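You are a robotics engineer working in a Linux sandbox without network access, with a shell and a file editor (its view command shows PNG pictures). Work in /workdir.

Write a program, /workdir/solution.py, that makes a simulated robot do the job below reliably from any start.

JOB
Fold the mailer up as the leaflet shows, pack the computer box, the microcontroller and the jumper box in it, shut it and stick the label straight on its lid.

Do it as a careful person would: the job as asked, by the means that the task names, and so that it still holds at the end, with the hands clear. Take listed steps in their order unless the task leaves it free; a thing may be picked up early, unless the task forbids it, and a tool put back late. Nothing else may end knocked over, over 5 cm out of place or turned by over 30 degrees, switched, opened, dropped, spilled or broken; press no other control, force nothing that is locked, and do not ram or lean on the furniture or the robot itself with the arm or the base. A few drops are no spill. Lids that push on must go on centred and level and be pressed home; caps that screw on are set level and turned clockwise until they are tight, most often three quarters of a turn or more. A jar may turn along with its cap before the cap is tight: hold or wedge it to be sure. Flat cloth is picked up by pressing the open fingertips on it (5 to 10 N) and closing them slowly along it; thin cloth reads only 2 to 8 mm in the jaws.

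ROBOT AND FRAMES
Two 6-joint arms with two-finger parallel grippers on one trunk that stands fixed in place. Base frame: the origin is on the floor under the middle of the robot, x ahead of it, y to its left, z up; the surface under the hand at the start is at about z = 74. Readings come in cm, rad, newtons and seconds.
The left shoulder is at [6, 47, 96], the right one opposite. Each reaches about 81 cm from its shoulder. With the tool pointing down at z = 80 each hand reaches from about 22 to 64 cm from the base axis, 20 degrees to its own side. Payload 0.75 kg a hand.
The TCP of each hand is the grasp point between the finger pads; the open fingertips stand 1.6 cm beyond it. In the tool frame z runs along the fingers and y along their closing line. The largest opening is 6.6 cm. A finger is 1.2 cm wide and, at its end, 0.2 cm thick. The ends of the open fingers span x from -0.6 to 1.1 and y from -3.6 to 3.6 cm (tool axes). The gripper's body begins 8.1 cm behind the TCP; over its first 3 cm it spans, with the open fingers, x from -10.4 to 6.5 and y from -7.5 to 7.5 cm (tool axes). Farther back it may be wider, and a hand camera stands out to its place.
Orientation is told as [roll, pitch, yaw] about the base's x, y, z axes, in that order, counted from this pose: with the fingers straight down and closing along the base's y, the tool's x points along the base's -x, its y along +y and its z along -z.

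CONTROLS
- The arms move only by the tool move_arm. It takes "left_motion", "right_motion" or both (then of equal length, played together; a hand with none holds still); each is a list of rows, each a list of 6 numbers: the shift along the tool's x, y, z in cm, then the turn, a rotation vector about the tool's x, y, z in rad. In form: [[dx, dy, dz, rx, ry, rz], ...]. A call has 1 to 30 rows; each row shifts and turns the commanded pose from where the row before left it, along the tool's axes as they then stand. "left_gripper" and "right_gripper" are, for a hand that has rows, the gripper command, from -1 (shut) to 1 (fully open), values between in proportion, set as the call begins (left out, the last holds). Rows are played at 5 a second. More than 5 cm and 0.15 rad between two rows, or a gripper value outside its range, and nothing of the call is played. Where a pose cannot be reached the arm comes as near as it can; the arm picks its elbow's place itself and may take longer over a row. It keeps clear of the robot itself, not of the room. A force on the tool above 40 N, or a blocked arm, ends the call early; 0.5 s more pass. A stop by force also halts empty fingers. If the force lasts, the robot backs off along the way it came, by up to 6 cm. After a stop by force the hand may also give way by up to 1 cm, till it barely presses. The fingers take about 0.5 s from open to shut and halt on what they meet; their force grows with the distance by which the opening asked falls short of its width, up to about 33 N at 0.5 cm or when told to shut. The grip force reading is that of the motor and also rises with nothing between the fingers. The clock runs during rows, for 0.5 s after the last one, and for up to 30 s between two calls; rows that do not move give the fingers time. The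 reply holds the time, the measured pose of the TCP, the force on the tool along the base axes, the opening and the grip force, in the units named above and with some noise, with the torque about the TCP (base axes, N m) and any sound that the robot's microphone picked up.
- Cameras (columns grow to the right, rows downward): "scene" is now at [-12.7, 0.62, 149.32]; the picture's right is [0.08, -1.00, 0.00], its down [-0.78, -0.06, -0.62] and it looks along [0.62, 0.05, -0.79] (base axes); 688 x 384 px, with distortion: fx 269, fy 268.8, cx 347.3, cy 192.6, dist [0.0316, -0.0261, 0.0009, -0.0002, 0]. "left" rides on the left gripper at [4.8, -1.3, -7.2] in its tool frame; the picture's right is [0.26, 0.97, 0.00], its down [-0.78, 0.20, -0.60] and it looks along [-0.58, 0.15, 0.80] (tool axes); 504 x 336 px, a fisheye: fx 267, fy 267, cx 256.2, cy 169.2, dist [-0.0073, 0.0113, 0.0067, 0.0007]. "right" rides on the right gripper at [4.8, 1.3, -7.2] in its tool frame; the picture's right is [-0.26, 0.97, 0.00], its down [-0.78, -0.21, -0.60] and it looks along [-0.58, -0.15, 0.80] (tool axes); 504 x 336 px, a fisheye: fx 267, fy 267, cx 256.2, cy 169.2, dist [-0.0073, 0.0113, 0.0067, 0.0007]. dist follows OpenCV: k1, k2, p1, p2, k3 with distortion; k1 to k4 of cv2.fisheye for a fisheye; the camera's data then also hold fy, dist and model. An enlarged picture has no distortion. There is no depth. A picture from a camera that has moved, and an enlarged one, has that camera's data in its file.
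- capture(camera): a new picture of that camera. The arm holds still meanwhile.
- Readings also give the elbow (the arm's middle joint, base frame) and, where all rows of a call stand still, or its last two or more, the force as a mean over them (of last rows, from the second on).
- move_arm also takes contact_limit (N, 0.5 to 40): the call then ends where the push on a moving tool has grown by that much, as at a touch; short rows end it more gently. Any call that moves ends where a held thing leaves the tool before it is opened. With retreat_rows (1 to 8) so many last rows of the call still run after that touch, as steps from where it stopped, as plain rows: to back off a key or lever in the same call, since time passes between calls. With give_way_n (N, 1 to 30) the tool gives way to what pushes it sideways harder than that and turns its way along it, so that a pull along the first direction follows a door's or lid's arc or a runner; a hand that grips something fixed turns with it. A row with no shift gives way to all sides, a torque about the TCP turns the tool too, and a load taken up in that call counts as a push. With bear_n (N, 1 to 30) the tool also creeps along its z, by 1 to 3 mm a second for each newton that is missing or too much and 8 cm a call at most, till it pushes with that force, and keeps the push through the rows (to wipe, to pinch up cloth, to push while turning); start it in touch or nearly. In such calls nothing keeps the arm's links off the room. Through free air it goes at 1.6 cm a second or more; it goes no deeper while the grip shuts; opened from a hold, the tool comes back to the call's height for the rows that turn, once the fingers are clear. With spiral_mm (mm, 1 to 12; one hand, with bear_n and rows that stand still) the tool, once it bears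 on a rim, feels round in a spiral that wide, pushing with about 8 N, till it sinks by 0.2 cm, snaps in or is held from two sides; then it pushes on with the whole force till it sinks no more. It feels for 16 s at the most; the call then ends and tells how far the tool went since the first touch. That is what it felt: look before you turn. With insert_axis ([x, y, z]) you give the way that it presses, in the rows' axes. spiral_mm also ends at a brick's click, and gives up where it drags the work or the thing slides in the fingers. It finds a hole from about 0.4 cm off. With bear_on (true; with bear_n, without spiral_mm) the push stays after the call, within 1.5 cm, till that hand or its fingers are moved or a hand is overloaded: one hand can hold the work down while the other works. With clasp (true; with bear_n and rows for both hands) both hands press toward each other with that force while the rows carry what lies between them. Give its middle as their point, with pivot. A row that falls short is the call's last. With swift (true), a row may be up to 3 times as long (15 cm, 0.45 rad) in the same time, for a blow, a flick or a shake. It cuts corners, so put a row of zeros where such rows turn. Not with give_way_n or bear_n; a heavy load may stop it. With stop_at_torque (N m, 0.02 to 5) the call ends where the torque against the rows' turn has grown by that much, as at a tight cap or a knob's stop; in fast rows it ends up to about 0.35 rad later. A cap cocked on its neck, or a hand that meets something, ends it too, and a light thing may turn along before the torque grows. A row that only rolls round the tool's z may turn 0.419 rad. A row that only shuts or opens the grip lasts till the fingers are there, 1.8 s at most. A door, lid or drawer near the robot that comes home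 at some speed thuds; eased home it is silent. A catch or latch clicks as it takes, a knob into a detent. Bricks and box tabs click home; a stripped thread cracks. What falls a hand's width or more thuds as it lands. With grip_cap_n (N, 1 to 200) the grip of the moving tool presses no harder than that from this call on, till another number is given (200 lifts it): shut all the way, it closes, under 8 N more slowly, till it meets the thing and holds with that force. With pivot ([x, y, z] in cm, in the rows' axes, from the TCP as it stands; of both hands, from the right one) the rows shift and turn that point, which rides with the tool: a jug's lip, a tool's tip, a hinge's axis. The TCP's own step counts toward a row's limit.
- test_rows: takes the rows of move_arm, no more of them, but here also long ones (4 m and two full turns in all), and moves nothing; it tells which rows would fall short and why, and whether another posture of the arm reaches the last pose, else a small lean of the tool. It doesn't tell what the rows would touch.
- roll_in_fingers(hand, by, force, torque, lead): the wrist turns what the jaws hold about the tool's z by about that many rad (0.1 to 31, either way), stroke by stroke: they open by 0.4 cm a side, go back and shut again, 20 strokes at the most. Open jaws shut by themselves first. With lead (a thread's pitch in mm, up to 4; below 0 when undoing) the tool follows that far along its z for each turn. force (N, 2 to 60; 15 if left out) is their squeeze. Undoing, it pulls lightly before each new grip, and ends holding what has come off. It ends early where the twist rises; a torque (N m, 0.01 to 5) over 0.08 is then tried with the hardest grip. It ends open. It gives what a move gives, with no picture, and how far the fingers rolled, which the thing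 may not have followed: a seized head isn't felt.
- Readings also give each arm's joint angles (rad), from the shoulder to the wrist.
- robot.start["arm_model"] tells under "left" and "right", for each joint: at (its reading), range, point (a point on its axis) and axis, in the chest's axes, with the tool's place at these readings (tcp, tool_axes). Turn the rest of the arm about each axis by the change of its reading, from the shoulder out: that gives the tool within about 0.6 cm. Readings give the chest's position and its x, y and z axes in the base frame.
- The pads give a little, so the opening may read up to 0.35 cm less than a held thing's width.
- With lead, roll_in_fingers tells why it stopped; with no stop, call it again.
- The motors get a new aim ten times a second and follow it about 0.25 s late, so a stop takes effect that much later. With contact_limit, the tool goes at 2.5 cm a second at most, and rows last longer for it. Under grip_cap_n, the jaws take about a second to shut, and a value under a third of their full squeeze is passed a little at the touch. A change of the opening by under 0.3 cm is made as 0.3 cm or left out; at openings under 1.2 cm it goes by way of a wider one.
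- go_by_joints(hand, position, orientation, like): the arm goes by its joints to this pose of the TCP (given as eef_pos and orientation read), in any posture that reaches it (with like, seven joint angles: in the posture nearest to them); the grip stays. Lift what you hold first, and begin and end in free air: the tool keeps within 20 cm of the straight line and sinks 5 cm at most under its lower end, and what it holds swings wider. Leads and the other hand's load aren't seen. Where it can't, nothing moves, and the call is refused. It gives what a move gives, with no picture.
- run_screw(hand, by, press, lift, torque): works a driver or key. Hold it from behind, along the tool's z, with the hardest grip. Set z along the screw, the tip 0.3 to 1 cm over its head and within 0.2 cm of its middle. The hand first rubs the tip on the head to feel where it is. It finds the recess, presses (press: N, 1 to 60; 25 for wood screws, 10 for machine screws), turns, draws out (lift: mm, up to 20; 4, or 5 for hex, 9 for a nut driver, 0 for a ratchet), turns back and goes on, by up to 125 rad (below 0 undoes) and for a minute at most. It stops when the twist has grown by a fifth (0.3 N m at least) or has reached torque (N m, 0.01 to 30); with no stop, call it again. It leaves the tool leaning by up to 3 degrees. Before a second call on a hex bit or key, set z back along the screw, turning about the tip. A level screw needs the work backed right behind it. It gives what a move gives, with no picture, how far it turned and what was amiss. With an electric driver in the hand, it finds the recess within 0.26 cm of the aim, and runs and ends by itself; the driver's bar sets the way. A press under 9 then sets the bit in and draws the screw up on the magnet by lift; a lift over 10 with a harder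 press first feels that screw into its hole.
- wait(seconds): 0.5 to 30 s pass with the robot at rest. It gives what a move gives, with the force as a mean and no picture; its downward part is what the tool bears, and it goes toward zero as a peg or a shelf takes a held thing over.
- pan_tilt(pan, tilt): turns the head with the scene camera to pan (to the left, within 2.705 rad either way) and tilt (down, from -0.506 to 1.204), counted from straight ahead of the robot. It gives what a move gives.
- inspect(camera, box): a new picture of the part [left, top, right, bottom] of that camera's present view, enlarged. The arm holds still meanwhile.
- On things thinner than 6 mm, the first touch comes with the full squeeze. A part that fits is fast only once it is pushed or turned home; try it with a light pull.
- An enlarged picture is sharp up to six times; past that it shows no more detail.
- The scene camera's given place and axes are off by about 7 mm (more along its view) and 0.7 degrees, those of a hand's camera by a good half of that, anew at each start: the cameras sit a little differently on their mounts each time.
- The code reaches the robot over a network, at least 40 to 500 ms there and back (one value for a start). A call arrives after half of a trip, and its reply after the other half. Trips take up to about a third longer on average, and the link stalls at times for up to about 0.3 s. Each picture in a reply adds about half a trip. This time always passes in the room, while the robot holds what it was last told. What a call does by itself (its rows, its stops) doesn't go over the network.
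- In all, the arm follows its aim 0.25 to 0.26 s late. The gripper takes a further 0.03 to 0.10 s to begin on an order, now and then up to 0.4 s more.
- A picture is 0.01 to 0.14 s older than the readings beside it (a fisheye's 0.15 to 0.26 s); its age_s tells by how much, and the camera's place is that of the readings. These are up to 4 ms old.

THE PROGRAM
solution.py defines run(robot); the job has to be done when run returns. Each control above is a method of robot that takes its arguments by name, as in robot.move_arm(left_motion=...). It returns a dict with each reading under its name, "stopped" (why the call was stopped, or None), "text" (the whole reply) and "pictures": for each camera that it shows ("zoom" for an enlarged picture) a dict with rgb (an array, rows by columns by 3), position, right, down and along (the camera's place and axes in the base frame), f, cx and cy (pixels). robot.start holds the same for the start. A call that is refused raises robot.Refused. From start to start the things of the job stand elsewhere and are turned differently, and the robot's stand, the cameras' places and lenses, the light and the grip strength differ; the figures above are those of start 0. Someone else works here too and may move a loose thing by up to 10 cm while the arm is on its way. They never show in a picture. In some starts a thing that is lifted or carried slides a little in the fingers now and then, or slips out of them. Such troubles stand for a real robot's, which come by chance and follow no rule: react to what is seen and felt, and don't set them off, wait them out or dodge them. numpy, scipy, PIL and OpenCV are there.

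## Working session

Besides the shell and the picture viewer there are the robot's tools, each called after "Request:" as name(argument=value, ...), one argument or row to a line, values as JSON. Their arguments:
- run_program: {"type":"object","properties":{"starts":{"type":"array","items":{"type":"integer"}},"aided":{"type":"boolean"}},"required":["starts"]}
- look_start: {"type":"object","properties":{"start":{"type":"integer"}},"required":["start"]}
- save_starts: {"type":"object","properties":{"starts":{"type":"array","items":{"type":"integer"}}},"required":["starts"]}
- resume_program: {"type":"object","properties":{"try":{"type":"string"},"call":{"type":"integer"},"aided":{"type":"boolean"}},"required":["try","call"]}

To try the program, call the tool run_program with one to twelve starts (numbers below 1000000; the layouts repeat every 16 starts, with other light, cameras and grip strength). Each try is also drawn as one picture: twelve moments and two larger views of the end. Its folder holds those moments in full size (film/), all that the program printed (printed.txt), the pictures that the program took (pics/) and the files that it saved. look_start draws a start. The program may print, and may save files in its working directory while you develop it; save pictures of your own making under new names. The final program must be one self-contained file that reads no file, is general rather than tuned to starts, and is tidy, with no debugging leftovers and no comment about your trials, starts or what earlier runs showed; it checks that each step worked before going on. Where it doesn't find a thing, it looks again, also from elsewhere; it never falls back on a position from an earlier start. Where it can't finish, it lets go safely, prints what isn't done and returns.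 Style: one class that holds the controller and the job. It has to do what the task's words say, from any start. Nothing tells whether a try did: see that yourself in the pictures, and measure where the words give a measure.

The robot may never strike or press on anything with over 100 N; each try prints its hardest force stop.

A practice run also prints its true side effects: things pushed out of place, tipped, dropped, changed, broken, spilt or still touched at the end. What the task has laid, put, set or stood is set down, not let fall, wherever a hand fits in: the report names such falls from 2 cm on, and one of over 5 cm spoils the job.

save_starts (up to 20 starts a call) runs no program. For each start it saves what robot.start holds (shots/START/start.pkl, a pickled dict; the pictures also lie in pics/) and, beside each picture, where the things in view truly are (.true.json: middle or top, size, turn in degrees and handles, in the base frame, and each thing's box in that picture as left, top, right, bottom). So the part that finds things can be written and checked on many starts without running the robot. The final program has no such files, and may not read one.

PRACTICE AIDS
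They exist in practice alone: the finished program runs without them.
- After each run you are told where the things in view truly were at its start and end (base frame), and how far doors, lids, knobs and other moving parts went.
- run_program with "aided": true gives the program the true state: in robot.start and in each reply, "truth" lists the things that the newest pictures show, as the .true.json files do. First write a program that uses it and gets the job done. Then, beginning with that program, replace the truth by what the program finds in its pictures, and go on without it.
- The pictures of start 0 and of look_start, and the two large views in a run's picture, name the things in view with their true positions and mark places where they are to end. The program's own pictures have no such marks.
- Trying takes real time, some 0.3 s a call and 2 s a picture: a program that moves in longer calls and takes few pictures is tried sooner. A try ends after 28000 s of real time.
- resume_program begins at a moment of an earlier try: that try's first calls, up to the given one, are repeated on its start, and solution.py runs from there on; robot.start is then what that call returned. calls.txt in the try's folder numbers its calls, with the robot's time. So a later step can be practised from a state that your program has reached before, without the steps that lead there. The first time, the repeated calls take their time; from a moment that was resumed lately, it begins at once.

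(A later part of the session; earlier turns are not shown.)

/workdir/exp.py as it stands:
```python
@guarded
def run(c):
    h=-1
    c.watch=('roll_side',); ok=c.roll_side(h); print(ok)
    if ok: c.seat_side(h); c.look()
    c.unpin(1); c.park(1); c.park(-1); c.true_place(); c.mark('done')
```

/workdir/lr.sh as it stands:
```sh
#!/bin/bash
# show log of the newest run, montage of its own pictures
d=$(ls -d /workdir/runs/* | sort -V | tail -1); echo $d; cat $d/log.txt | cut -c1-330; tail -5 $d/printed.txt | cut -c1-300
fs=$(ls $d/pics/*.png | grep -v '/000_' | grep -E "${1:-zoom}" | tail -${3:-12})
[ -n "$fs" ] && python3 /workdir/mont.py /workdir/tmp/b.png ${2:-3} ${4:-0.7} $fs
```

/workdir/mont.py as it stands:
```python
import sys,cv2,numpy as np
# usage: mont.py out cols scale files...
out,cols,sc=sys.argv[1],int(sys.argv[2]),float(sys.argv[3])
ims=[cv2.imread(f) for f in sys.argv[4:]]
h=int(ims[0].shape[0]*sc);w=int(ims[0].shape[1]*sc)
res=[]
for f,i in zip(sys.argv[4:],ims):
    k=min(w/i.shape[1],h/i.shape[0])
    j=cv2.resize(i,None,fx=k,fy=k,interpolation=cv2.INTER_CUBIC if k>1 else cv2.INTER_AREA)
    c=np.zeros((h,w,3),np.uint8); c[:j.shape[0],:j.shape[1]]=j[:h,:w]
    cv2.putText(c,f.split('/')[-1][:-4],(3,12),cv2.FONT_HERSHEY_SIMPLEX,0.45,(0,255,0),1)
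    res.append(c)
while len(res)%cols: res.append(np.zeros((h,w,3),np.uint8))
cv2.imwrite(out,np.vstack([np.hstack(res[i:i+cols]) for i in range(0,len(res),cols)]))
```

Request:
resume_program(
  try="061_start3",
  call=252,
  aided=true,
)

```text
start 3: the program ran to its end; ended at 483 s after 42 calls; force stops 0; side effects: none; picture: runs/062_start3/film.png
truly, at the start (base frame, cm): mailer middle [34.5, -0.3, 74.1], turned -94.0 degrees; computer box middle [49.2, 21.6, 74.8], turned -86.0 degrees; mailer inside top [34.9, -0.3, 74.3], turned -94.0 degrees; microcontroller middle [29.3, -25.9, 74.8], turned 1.0 degrees; jumper box middle [62.8, 24.2, 74.8], turned -38.0 degrees; label middle [47.9, -23.3, 81.6], turned -80.0 degrees; mailer left wall top middle [35.7, 15.2, 74.1], turned to 0.0 degrees (shut 90.0, open 0.0); mailer left outer wall middle [35.4, 11.7, 74.1], turned to -0.0 degrees (shut 90.0, open 0.0); mailer left inner wall middle [35.9, 18.6, 74.1], turned to 0.0 degrees (shut 90.0, open 0.0); mailer left back ear middle [44.0, 10.0, 74.1], turned to 0.0 degrees (shut 90.0, open 0.0); mailer left front ear middle [26.7, 11.4, 74.1], turned to -0.0 degrees (shut 90.0, open 0.0); mailer right inner wall middle [33.1, -19.1, 74.1], turned to 0.0 degrees (shut 90.0, open 0.0); mailer right wall top middle [33.4, -15.7, 74.1], turned to 0.0 degrees (shut 90.0, open 0.0); mailer right outer wall middle [33.6, -12.2, 74.1], turned to -0.0 degrees (shut 90.0, open 0.0); mailer left lid wing middle [52.7, 8.4, 74.1], turned to 0.0 degrees (shut 90.0, open 0.0); mailer back wall middle [43.3, -0.9, 74.1], turned to -0.0 degrees (shut 90.0, open 0.0)
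truly, at the end (base frame, cm): mailer middle [34.2, 1.7, 74.1], turned -99.0 degrees; computer box middle [49.2, 21.6, 74.8], turned -86.0 degrees; mailer inside top [34.6, 1.6, 74.3], turned -99.0 degrees; microcontroller middle [29.3, -25.9, 74.8], turned 1.0 degrees; jumper box middle [62.8, 24.2, 74.8], turned -38.0 degrees; label middle [47.9, -23.3, 81.6], turned -80.0 degrees; white frame sheet middle [38.5, 37.0, 75.4], turned -92.0 degrees; mailer right lid wing middle [38.5, -9.1, 86.0], turned to -1.0 degrees (shut 90.0, open 0.0); red thumb nut middle [42.5, -42.8, 79.3], turned -90.0 degrees; mailer left lid wing middle [41.0, 10.7, 86.0], turned to 11.7 degrees (shut 90.0, open 0.0); sheet rest middle [44.0, 37.0, 74.6], turned -90.0 degrees; mailer left wall top middle [35.5, 10.1, 80.4], turned to 92.3 degrees (shut 90.0, open 0.0); mailer left front ear middle [32.4, 10.6, 77.1], turned to 89.5 degrees (shut 90.0, open 0.0); mailer left outer wall middle [35.6, 10.4, 77.3], turned to 89.6 degrees (shut 90.0, open 0.0); mailer right wall top middle [32.9, -6.7, 80.5], turned to 87.7 degrees (shut 90.0, open 0.0); mailer left inner wall middle [35.4, 9.7, 77.3], turned to 87.1 degrees (shut 90.0, open 0.0)
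truly, parts that move: mailer left wall top turns from 90 (shut) to 0 (open) degrees: 0 at the start, 0 to 92.9 on the way, 92.3 at the end; mailer left outer wall turns from 90 (shut) to 0 (open) degrees: -0 at the start, -0 to 89.6 on the way, 89.6 at the end; mailer left inner wall turns from 90 (shut) to 0 (open) degrees: 0 at the start, 0 to 87.1 on the way, 87.1 at the end; mailer left back ear turns from 90 (shut) to 0 (open) degrees: 0 at the start, 0 to 89.5 on the way, 89.5 at the end; mailer left front ear turns from 90 (shut) to 0 (open) degrees: -0 at the start, -0 to 89.7 on the way, 89.5 at the end; mailer right inner wall turns from 90 (shut) to 0 (open) degrees: 0 at the start, -0.1 to 110.1 on the way, 91.6 at the end; mailer right wall top turns from 90 (shut) to 0 (open) degrees: 0 at the start, 0 to 99.4 on the way, 87.7 at the end; mailer right outer wall turns from 90 (shut) to 0 (open) degrees: -0 at the start, -0 to 90.4 on the way, 89.6 at the end
```

```bash
cd /workdir && ./lr.sh zoom 3 6 0.7
```

```text
/workdir/runs/062_start3
[254] roll_side:859 | r tip[ -1.1 -16.3   5.3] d[-0.1 -0.2  0. ] F[-0. -2.  3.] w5.4
       M [33.4, 1.2] -3.0  {}
[256] roll_side:860 | r tip[-1.1 -8.2  8.1] d[-0.1 -0.1 -0.1] F[-2. -4.  3.] w5.4
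       M [33.4, 1.2] -3.0  {'Rwall top': 28, 'Router': 87}
[258] roll_side:861 | r tip[-1.1 -7.1  6.2] d[-0.1 -0.1 -0.3] F[-1. -4.  6.] w5.48
       M [33.4, 1.2] -3.0  {'Rinner': 13, 'Rwall top': 99, 'Rback ear': 89}
[260] roll_side:863 | r tip[-1.1 -6.9  7.3] d[-0.1  0.1  0.1] F[ 0. -1. -2.] w5.4
       M [33.4, 1.2] -3.0  {'Rinner': 4, 'Rwall top': 66, 'Router': 89}
[262] glide J[ 1.83  0.12 -0.7 ] | r tip[-0.9 -6.9  5.4] d[0.  0.2 0.3] F[ 0. -0. -0.] w4.8
       M [33.4, 1.2] -3.0  {'Rinner': 6, 'Rwall top': 80}
[264] glide J[ 1.89 -0.02 -0.74] | r tip[-0.8 -6.8  3.8] d[ 0.   0.1 -0.1] F[-1. -4.  4.] w5.12
       M [33.4, 1.2] -3.0  {'Rinner': 13, 'Rwall top': 99}
[266] glide J[ 2.17 -0.26 -1.  ] | r tip[-0.8 -6.8  2.9] d[0.1 0.2 0.2] F[-2. -4.  4.] w5.12
       M [33.4, 1.2] -3.0  {'Rinner': 28}
[268] glide J[ 2.32 -0.49 -1.18] | r tip[-0.9 -6.8  1.9] d[0.  0.3 0.1] F[-1. -4.  4.] w4.44
       M [33.4, 1.2] -3.0  {'Rinner': 44}
[270] glide J[ 2.45 -0.66 -1.34] | r tip[-0.7 -7.2  2.2] d[0.1 0.4 0.4] F[-0. -2.  4.] w3.04
       M [33.4, 1.2] -3.0  {'Rinner': 55, 'Rfront ear': 94}
[272] glide J[ 2.51 -0.74 -1.44] | r tip[-0.8 -7.5  2.3] d[0.1 0.6 0.4] F[2. 0. 0.] w2.36
       M [33.4, 1.2] -3.0  {'Rinner': 63, 'Rfront ear': 90}
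[274] roll_side:871 | r tip[-1.2 -7.8  2.4] d[-0.1  0.7  0.4] F[ 2. 10. -5.] w2.04
       M [33.3, 1.1] -3.0  {'Rinner': 78, 'Rwall top': 87}
[276] roll_side:872 | r tip[-1.1 -8.3  2.6] d[-0.1  0.2  0.6] F[-3. -0.  1.] w0.84
       M [33.3, 1.1] -3.0  {'Rinner': 110, 'Rwall top': 70}
   NOTE 278 roll_side:874 ['heard: click, click']
[278] roll_side:874 | r tip[-1.1 -8.3  2.4] d[-0.1  0.2  0.7] F[-6. -8. 38.] w0.84
       M [33.3, 1.1] -3.0  {'Rinner': 99, 'Rwall top': 81}
[280] roll_side:875 | r tip[-1.1 -8.3  2.5] d[-0.1  0.2  0.5] F[ 2.  6. -0.] w0.84
       M [33.3, 1.1] -3.0  {}
[282] roll_side:879 | r tip[-1.2 -8.5  2.3] d[-0.2  0.   0.3] F[ 2.  5. -2.] w2.52
       M [33.3, 1.1] -3.0  {'Rinner': 97}
[284] roll_side:880 | r tip[-1.1 -8.3  8.6] d[-0.1  0.2  0.1] F[-1. -0. -3.] w2.52
       M [33.3, 1.1] -3.0  {}
True
       M [33.3, 1.1] -3.0  {'Rinner': 92, 'Rwall top': 88}
       M [34.2, 1.7] -9.0  {}
== mark 294 done t=483.2
```

```bash
cd /workdir; ls; wc -l src/*.py dev.py exp.py
```

```text
an1.py
an2.py
an3.py
an4.py
an5.py
an6.py
an7.py
an8.py
an9.py
build.py
chk.py
dev.py
dev_old.py
exp.py
lib0.py
load.py
log.txt
lr.sh
mont.py
off1.py
pics
runs
shots
solution.py
src
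start0
t1.py
t2.py
t3.py
t4.py
t5.py
t6.py
t7.py
tmp
top.py
vis0.py
  154 src/a_head.py
  219 src/b_arm.py
  132 src/b_room.py
  153 src/c_see.py
   40 src/d_survey.py
  195 src/f_fold.py
   68 dev.py
    6 exp.py
  967 total
```

```bash
cd /workdir; cat src/a_head.py src/b_arm.py
```

```text
"""Fold a mailer, pack three boxes in it, shut it and label it.

Lengths are in cm, angles in degrees unless they are joint angles. The mailer's frame has its origin on the table under
the middle of the base, x toward the lid and y to the left. A hand is named by its side: +1 is left, -1 is right.
"""
import re

import cv2
import numpy as np
from scipy.ndimage import map_coordinates
from scipy.optimize import least_squares
from scipy.spatial.transform import Rotation

LEFT, RIGHT = 1, -1
BACK, FRONT = 1, -1
NAME = {LEFT: 'left', RIGHT: 'right'}
TABLE = 74.0
JOINTS = [0, 1, 3, 4, 5, 6]
DOWN = np.diag([-1.0, 1.0, -1.0])
TIP = np.array([0.25, 0.0, 1.6])
UP = np.array([0.0, 0.0, 1.0])
STIFFNESS = np.array([80.0, 190, 260, 130, 100, 50])
HAND_PARTS = [((-3.2, -7.6, -10), (2, 7.6, -7.7)), ((2, -2.7, -9.6), (6.4, 2.7, -7.3)),
              ((-10.4, -2.6, -14), (-4, 2.6, -10)), ((-4, -2.6, -22), (2.5, 2.6, -10))]
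DECK = (-50, -60, 77.2), (17.8, 60, 83.2)
SIZES = {'computer box': (8.8, 5.7, 1.7), 'jumper box': (7.6, 4.0, 1.6), 'microcontroller': (6.2, 3.0, 1.6),
         'feeder': (12.0, 11.8, 7.5), 'label': (8.8, 4.4, 0.0)}
ITEMS = ['computer box', 'jumper box', 'microcontroller']

CARD = 0.3
HALF_OUTLINE = [(-11.97, 1.6), (-11.97, 8.5), (-11.65, 8.5), (-11.65, 11.4), (-10.3, 13.65), (-5.85, 13.65), (-5.6, 13.7),
                (-5.6, 15.8), (-5.35, 15.8), (-5.2, 21.95), (-3.9, 21.95), (-3.9, 22.2), (-2.1, 22.2), (-2.1, 21.95),
                (2.1, 21.95), (2.1, 22.2), (3.9, 22.2), (3.9, 21.95), (5.2, 21.95), (5.35, 15.8), (5.6, 15.8), (5.6, 13.7),
                (5.85, 13.65), (10.3, 13.65), (11.65, 11.4), (11.65, 8.5), (11.97, 8.5), (12.2, 7.64), (12.8, 9.7),
                (14.6, 11.7), (17.0, 13.0), (20.2, 13.0), (22.8, 7.64), (23.0, 7.2), (27.5, 7.2), (28.6, 6.0), (28.6, 0.0)]
OUTLINE = np.array(HALF_OUTLINE + [(x, -y) for x, y in HALF_OUTLINE[::-1]])


def panel_tree():
    """For each panel of the blank: its parent, a point on its crease, the axis it folds about and its corners when flat."""
    def span(x0, x1, y0, y1):
        return [(x0, y0), (x1, y0), (x1, y1), (x0, y1)]

    tree = {'base': (None, (0, 0), (0, 0), span(-5.67, 5.67, -8.83, 8.83))}
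    for end in (BACK, FRONT):
        tree['wall', end] = 'base', (5.67 * end, 0), (0, -end), span(5.67 * end, 11.97 * end, -8.5, 8.5)
    tree['lid'] = ('wall', BACK), (11.97, 0), (0, -1), span(11.97, 23.0, -7.64, 7.64)
    tree['tuck'] = 'lid', (23.0, 0), (0, -1), [(23.0, -7.2), (27.5, -7.2), (28.6, -6.0), (28.6, 6.0), (27.5, 7.2), (23.0, 7.2)]
    for h in NAME:
        for end in (BACK, FRONT):
            ear = [(5.85, 8.5), (11.65, 8.5), (11.65, 11.4), (10.3, 13.65), (5.85, 13.65)]
            tree['ear', end, h] = ('wall', end), (0, 8.5 * h), (h, 0), [(x * end, y * h) for x, y in ear]
        tree['outer', h] = 'base', (0, 8.83 * h), (h, 0), span(-5.6, 5.6, 8.83 * h, 15.13 * h)
        tree['top', h] = ('outer', h), (0, 15.13 * h), (h, 0), span(-5.6, 5.6, 15.13 * h, 15.83 * h)
        tree['inner', h] = ('top', h), (0, 15.83 * h), (h, 0), span(-5.3, 5.3, 15.83 * h, 21.95 * h)
        wing = [(12.2, 7.64), (22.8, 7.64), (20.2, 13.0), (17.0, 13.0), (14.6, 11.7), (12.8, 9.7)]
        tree['wing', h] = 'lid', (0, 7.64 * h), (h, 0), [(x, y * h) for x, y in wing]
    return tree


PANELS = panel_tree()


def vec(*values):
    return np.array(values, float)


def unit(v):
    return np.asarray(v, float) / np.linalg.norm(v)


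def rot(v):
    return cv2.Rodrigues(np.asarray(v, float))[0]


def rotvec(R):
    return cv2.Rodrigues(np.asarray(R, float))[0].ravel() if np.trace(R) > -0.9 else Rotation.from_matrix(R).as_rotvec()


def about(axis, degrees):
    return rot(np.eye(3)['xyz'.index(axis)] * np.radians(degrees))


def sind(degrees):
    return np.sin(np.radians(degrees))


def cosd(degrees):
    return np.cos(np.radians(degrees))


def lean(azimuth, tilt, roll=0):
    """Tool axes with the fingers leaning toward an azimuth. At roll 0 they close level, the camera on the lower side."""
    return about('z', azimuth) @ about('y', -tilt) @ DOWN @ about('z', roll)


def folded(panel, points, angles):
    """Where points of a panel, given as on the flat blank with their height over it, lie when the creases have these angles."""
    points = np.array(points, float)
    while panel != 'base':
        parent, hinge, axis, _ = PANELS[panel]
        hinge = vec(*hinge, CARD / 2)
        points = (points - hinge) @ rot(vec(*axis, 0) * np.radians(angles.get(panel, 0))).T + hinge
        panel = parent
    return points


def project(cam, points):
    X = (np.atleast_2d(points) - cam['position']) @ cam['axes']
    if cam['fisheye']:
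        r = np.hypot(X[:, 0], X[:, 1]) + 1e-9
        t = np.arctan2(r, X[:, 2])
        xy = X[:, :2] * (t * np.polyval([*cam['dist'][::-1], 1], t * t) / r)[:, None]
    else:
        k1, k2, p1, p2, k3 = cam['dist']
        x, y = (X[:, :2] / np.maximum(X[:, 2:], 1e-3)).T
        r = np.minimum(x * x + y * y, 3)
        g = 1 + r * (k1 + r * (k2 + r * k3))
        xy = np.c_[x * g + 2 * p1 * x * y + p2 * (r + 2 * x * x), y * g + p1 * (r + 2 * y * y) + 2 * p2 * x * y]
    return xy * cam['focus'] + cam['centre']


def shifted(cam, change, pivot=None):
    """The camera, turned about a pivot (itself by default) by change[3:] and shifted by change[:3]."""
    R = rot(change[3:6])
    pivot = cam['position'] if pivot is None else pivot
    return dict(cam, position=pivot + R @ (cam['position'] - pivot) + change[:3], axes=R @ cam['axes'])


def sample(image, pixels):
    return map_coordinates(image, [pixels[..., 1], pixels[..., 0]], order=1, mode='nearest')


class Setback(Exception):
    """A step that did not work out."""


class MailerJob:
    def __init__(self, robot):
        self.robot = robot
        self.reading = dict(robot.start)
        self.chain = {h: self.read_chain(h) for h in NAME}
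        self.offset = {h: np.zeros(6) for h in NAME}
        self.mount = {h: np.zeros(6) for h in NAME}
        self.scene_error = np.zeros(6)
        self.play = {h: np.zeros(6) for h in NAME}
        self.command, self.goal = {}, {}
        for h in NAME:
            self.resync(h)
        self.scene = None
        self.place = vec(0, 0, 0)
        self.angles = {}
        self.things = {}
        self.clicks = 0

    # ---- arms ----

    def call(self, control, **arguments):
        reply = getattr(self.robot, control)(**arguments)
        self.reading.update(reply)
        self.clicks += sum(line.count('click') for line in reply.get('text', '').splitlines() if line.startswith('heard'))
        return reply

    def read_chain(self, h):
        model, chest = self.reading['arm_model'][NAME[h]], vec(*self.reading['chest position'])
        u, _, w = np.linalg.svd(np.array(model['tool_axes']).T)
        return dict(at=np.array(model['at'])[JOINTS], range=np.array(model['range'])[JOINTS], tcp=model['tcp'] + chest,
                    point=np.array(model['point'])[JOINTS] + chest, axis=[unit(model['axis'][j]) for j in JOINTS], R=u @ w)

    def forward(self, h, q):
        """TCP, tool axes, joint places and joint axes at these joint angles."""
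        chain, R, t, places, axes = self.chain[h], np.eye(3), np.zeros(3), np.empty((6, 3)), np.empty((6, 3))
        for j in range(6):
            places[j], axes[j] = R @ chain['point'][j] + t, R @ chain['axis'][j]
            R = R @ rot(chain['axis'][j] * (q[j] - chain['at'][j]))
            t = places[j] - R @ chain['point'][j]
        return R @ chain['tcp'] + t, R @ chain['R'], places, axes

    def inverse(self, h, p, R, q):
        """The joint angles near q that bring the tool to a pose, or None."""
        low, high = (self.chain[h]['range'] + self.offset[h][:, None] + [0.04, -0.04]).T
        for _ in range(60):
            here, axes_here, places, axes = self.forward(h, q)
            miss = np.r_[p - here, 20 * rotvec(R @ axes_here.T)]
            if miss @ miss < 1e-4:
                break
            J = np.r_[np.cross(axes, here - places).T, 20 * axes.T]
            step = np.linalg.solve(J.T @ J + 0.3 * np.eye(6), J.T @ miss)
            q = np.clip(q + step * min(1, 0.4 / np.abs(step).max()), low, high)
        return q if miss @ miss < 0.01 else None

    def posture(self, h, p, R, bend=1):
        """Joint angles for a pose, with the wrist bent the usual way (1) or the other (-1), or None."""
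        chain = self.chain[h]
        wrist = p - 20 * R[:, 2] - chain['point'][1]
        if np.linalg.norm(wrist) > 59.5:
            return None
        q = vec(np.arctan2(-h * wrist[1], wrist[0]), 0.4, 1.6, 0, 1, 0)
        for _ in range(6):
            _, _, places, axes = self.forward(h, q)
            J = np.cross(axes[:3], places[4] - places[:3]).T
            q[:3] += np.clip(np.linalg.solve(J.T @ J + np.eye(3), J.T @ (p - 20 * R[:, 2] - places[4])), -0.5, 0.5)
        _, _, places, axes = self.forward(h, q)
        forearm = unit(places[4] - places[3])
        hinge = bend * np.cross(forearm, R[:, 2])
        q[3] = np.arctan2(np.cross(axes[4], hinge) @ axes[3], axes[4] @ hinge)
        q[4] = bend * np.arccos(np.clip(forearm @ R[:, 2], -1, 1))
        _, now, _, axes = self.forward(h, q)
        q[5] = rotvec(R @ now.T) @ axes[5]
        return self.inverse(h, p, R, q)

    def joints(self, h):
        return np.array(self.reading[NAME[h] + '_joint angles'])[JOINTS] + self.offset[h]

    def pose(self, h):
        return self.forward(h, self.joints(h))[:2]

    def force(self, h):
        return vec(*self.reading[NAME[h] + '_contact_force'])

    def width(self, h):
        return self.reading[NAME[h] + '_grip_width']

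    def resync(self, h):
        """Take the measured pose as the commanded one, as the robot does after a stop."""
        turn = Rotation.from_euler('xyz', self.reading[NAME[h] + '_orientation']).as_matrix()
        self.command[h] = vec(*self.reading[NAME[h] + '_eef_pos']), turn @ DOWN
        self.goal[h] = self.joints(h), np.zeros(3)

    def anchor(self, h):
        """With the hand at rest in free air, work back from where it is to what it has been commanded."""
        self.goal[h] = self.joints(h), np.zeros(3)
        self.command[h] = self.order(h, *self.goal[h])

    def order(self, h, q, push):
        """The pose to command so that the soft joints come to rest at q while the tool pushes with a force."""
        p, _, places, axes = self.forward(h, q)
        weight = np.zeros(6)
        for mass, middle, count in ((0.8, (places[1] + places[2]) / 2, 2), (0.85, (places[2] + places[4]) / 2, 3),
                                    (0.95, (places[4] + p) / 2, 6)):
            weight[:count] += mass * 0.0981 * (np.cross(middle - places[:count], [0, 0, -1]) * axes[:count]).sum(1)
        sag = weight * vec(0, 2.45, 2.55, 2.5, 12, 0)
        friction = vec(5.5, 0, 0, 3.3, 3, 5.5) + np.abs(weight) * vec(0, 1.68, 2.25, 0, 0, 0)
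        load = np.cross(axes, p - places) @ push / 100
        return self.forward(h, q - self.offset[h] + (friction * self.play[h] - sag) / 1000 + load / STIFFNESS)[:2]

    def way(self, point, R, push=(0, 0, 0), by=TIP):
        """A waypoint that brings the tool's point `by` to a point; point, axes and push are in the mailer's frame."""
        turn = about('z', self.place[2])
        return self.to_world(point) - turn @ R @ by, turn @ R, turn @ vec(*push), by

    def to_world(self, points, place=None):
        x, y, yaw = self.place if place is None else place
        return np.asarray(points, float) @ about('z', yaw).T + (x, y, TABLE)

    def to_mailer(self, points):
        return (np.asarray(points, float) - (*self.place[:2], TABLE)) @ about('z', self.place[2])

    def tip(self, h, by=TIP):
        p, R = self.pose(h)
        return self.to_mailer(p + R @ by)

    def move(self, ways, speed=12, turn=0.6, rest=0, **options):
        """Lead the hands through their waypoints on straight lines; the hands keep step with each other."""
        ways = {h: w if isinstance(w, list) else [w] for h, w in ways.items()}
        paths = {h: [self.goal[h]] for h in ways}
        for i in range(max(map(len, ways.values()))):
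            legs = {}
            for h, w in ways.items():
                (p, R, _, _), (goal, axes, push, by) = self.forward(h, paths[h][-1][0]), w[min(i, len(w) - 1)]
                legs[h] = p + R @ by, goal + axes @ by, R, rotvec(R.T @ axes), paths[h][-1][1], push, by
            count = max(max(np.linalg.norm(b - a) / speed, np.linalg.norm(swing) / turn, np.linalg.norm(g - f) / 25)
                        for a, b, _, swing, f, g, _ in legs.values())
            count = max(1, int(np.ceil(5 * count - 0.05)))
            for h, (a, b, R, swing, f, g, by) in legs.items():
                for t in np.arange(1, count + 1) / count:
                    axes = R @ rot(swing * t)
                    q = self.inverse(h, a + (b - a) * t - axes @ by, axes, paths[h][-1][0])
                    if q is None:
                        raise Setback(f'the {NAME[h]} hand cannot reach {(a + (b - a) * t).round(1)}')
                    paths[h].append((q, f + (g - f) * t))
        return self.run_paths({h: path[1:] + path[-1:] * rest for h, path in paths.items()}, **options)

    def swing(self, targets, rest=0, **options):
        """Bring the hands through lists of joint angles in free air, every joint at an even pace."""
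        paths = {h: [self.goal[h][0]] for h in targets}
        for stage in zip(*targets.values()):
            count = 1
            for h, q in zip(targets, stage):
                poses = [self.forward(h, a) for a in np.linspace(paths[h][-1], q, 9)]
                count = max(count, np.abs(q - paths[h][-1]).max() / 0.2)
                for (p, R, _, _), (p2, R2, _, _) in zip(poses, poses[1:]):
                    count = max(count, 8 * np.linalg.norm(p2 - p) / 4.2, 8 * np.linalg.norm(rotvec(R.T @ R2)) / 0.14)
            for h, q in zip(targets, stage):
                paths[h] += list(np.linspace(paths[h][-1], q, int(np.ceil(count)) + 1)[1:])
        return self.run_paths({h: [(q, np.zeros(3)) for q in path[1:] + path[-1:] * rest] for h, path in paths.items()}, **options)

    def past_straight_wrist(self, h, ways):
        """Joint angles for waypoints that may lead close by the wrist's straight position, where its roll would whip round.

        There the wrist bends right through to the other side; the fingertip keeps to its way and the axes give a little."""
        start, plain = self.goal[h][0], [self.posture(h, p, R) for p, R, _, _ in ways]
        last = self.posture(h, *ways[-1][:2], -1)
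        if all(q is not None for q in plain):
            wrist = np.array([start] + plain)[:, 3:5]
            if last is None or wrist[:, 1].min() > 0.24 and np.abs(np.diff(wrist[:, 0])).max() < 1:
                return plain
        if last is None:
            raise Setback(f'the {NAME[h]} hand cannot reach {ways[-1][0].round(1)}')
        found = []
        for (p, R, _, by), guess in zip(ways, np.linspace(start, last, len(ways) + 1)[1:]):
            def misses(q):
                here, axes, _, _ = self.forward(h, q)
                return np.r_[here + axes @ by - p - R @ by, rotvec(R.T @ axes), 0.35 * (q[3] - guess[3])]

            found.append(least_squares(misses, guess, max_nfev=12).x)
        return found

    def glide(self, h, q, push, rows=3, rest=0, **options):
        """Go to joint angles and a push at an even pace."""
        (start, before), rows = self.goal[h], max(rows, int(np.abs(q - self.goal[h][0]).max() / 0.12) + 1)
        steps = [(start + (q - start) * t, before + (push - before) * t) for t in np.arange(1, rows + 1) / rows]
        return self.run_paths({h: steps + steps[-1:] * rest}, **options)

    def lean_on(self, pushes):
        """Let hands that touch something stay where they are and push with these forces (in the mailer's frame)."""
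        turn = about('z', self.place[2])
        return self.run_paths({h: [(self.joints(h), self.goal[h][1] * (1 - t) + t * turn @ push) for t in (0.35, 0.7, 1, 1)]
                               for h, push in pushes.items()})

    def run_paths(self, paths, grip=None, carrying=False, **options):
        """Play lists of (joint angles, push) as rows. Returns whether they ran to their end."""
        for first in range(0, len(next(iter(paths.values()))), 30):
            arguments = {NAME[h] + '_gripper': float(np.clip(width / 3.3 - 1, -1, 1)) for h, width in (grip or {}).items()}
            for h, path in paths.items():
                rows, (p, R) = [], self.command[h]
                for q, push in path[first:first + 30]:
                    self.play[h] = np.clip(self.play[h] + (q - self.goal[h][0]) / 0.002, -1, 1)
                    self.goal[h] = q, push
                    target, axes = self.order(h, q, push)
                    shift, swing = R.T @ (target - p), rotvec(R.T @ axes)
                    shift *= min(1, 4.9 / (np.linalg.norm(shift) + 1e-9))
                    swing *= min(1, 0.148 / (np.linalg.norm(swing) + 1e-9))
                    rows.append([*map(float, shift), *map(float, swing)])
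                    p, R = p + R @ shift, R @ rot(swing)
                arguments[NAME[h] + '_motion'], self.command[h] = rows, (p, R)
            reply = self.call('move_arm', **arguments, **options)
            if reply['stopped']:
                holds = {h: self.goal[h] for h in NAME if h not in paths}
                for h in NAME:
                    self.resync(h)
                if carrying or 'left the tool' not in reply['stopped']:
                    return False
                done = first + int(re.search(r'row (\d+)', reply['stopped']).group(1)) - 1
                paths = {h: path[done:] for h, path in paths.items()}
                count = len(next(iter(paths.values())))
                return self.run_paths({**paths, **{h: [goal] * count for h, goal in holds.items()}}, grip, **options)
            if 'out of reach' in reply['text']:
                for h in paths:
                    self.anchor(h)
                return False
        return True

    def jump(self, h, p, R, bend=1):
        """Go by the robot's own joint motion, which can flip the wrist and makes the commanded pose exactly known."""
        q = self.posture(h, p, R, bend)
        if q is None:
            raise Setback(f'the {NAME[h]} hand cannot reach {p.round(1)}')
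        p, R = self.forward(h, q - self.offset[h])[:2]
        self.call('go_by_joints', hand=NAME[h], position=p.tolist(), like=np.insert(q - self.offset[h], 2, 0).tolist(),
                  orientation=Rotation.from_matrix(R @ DOWN).as_euler('xyz').tolist())
        self.resync(h)
        self.command[h] = p, R
```

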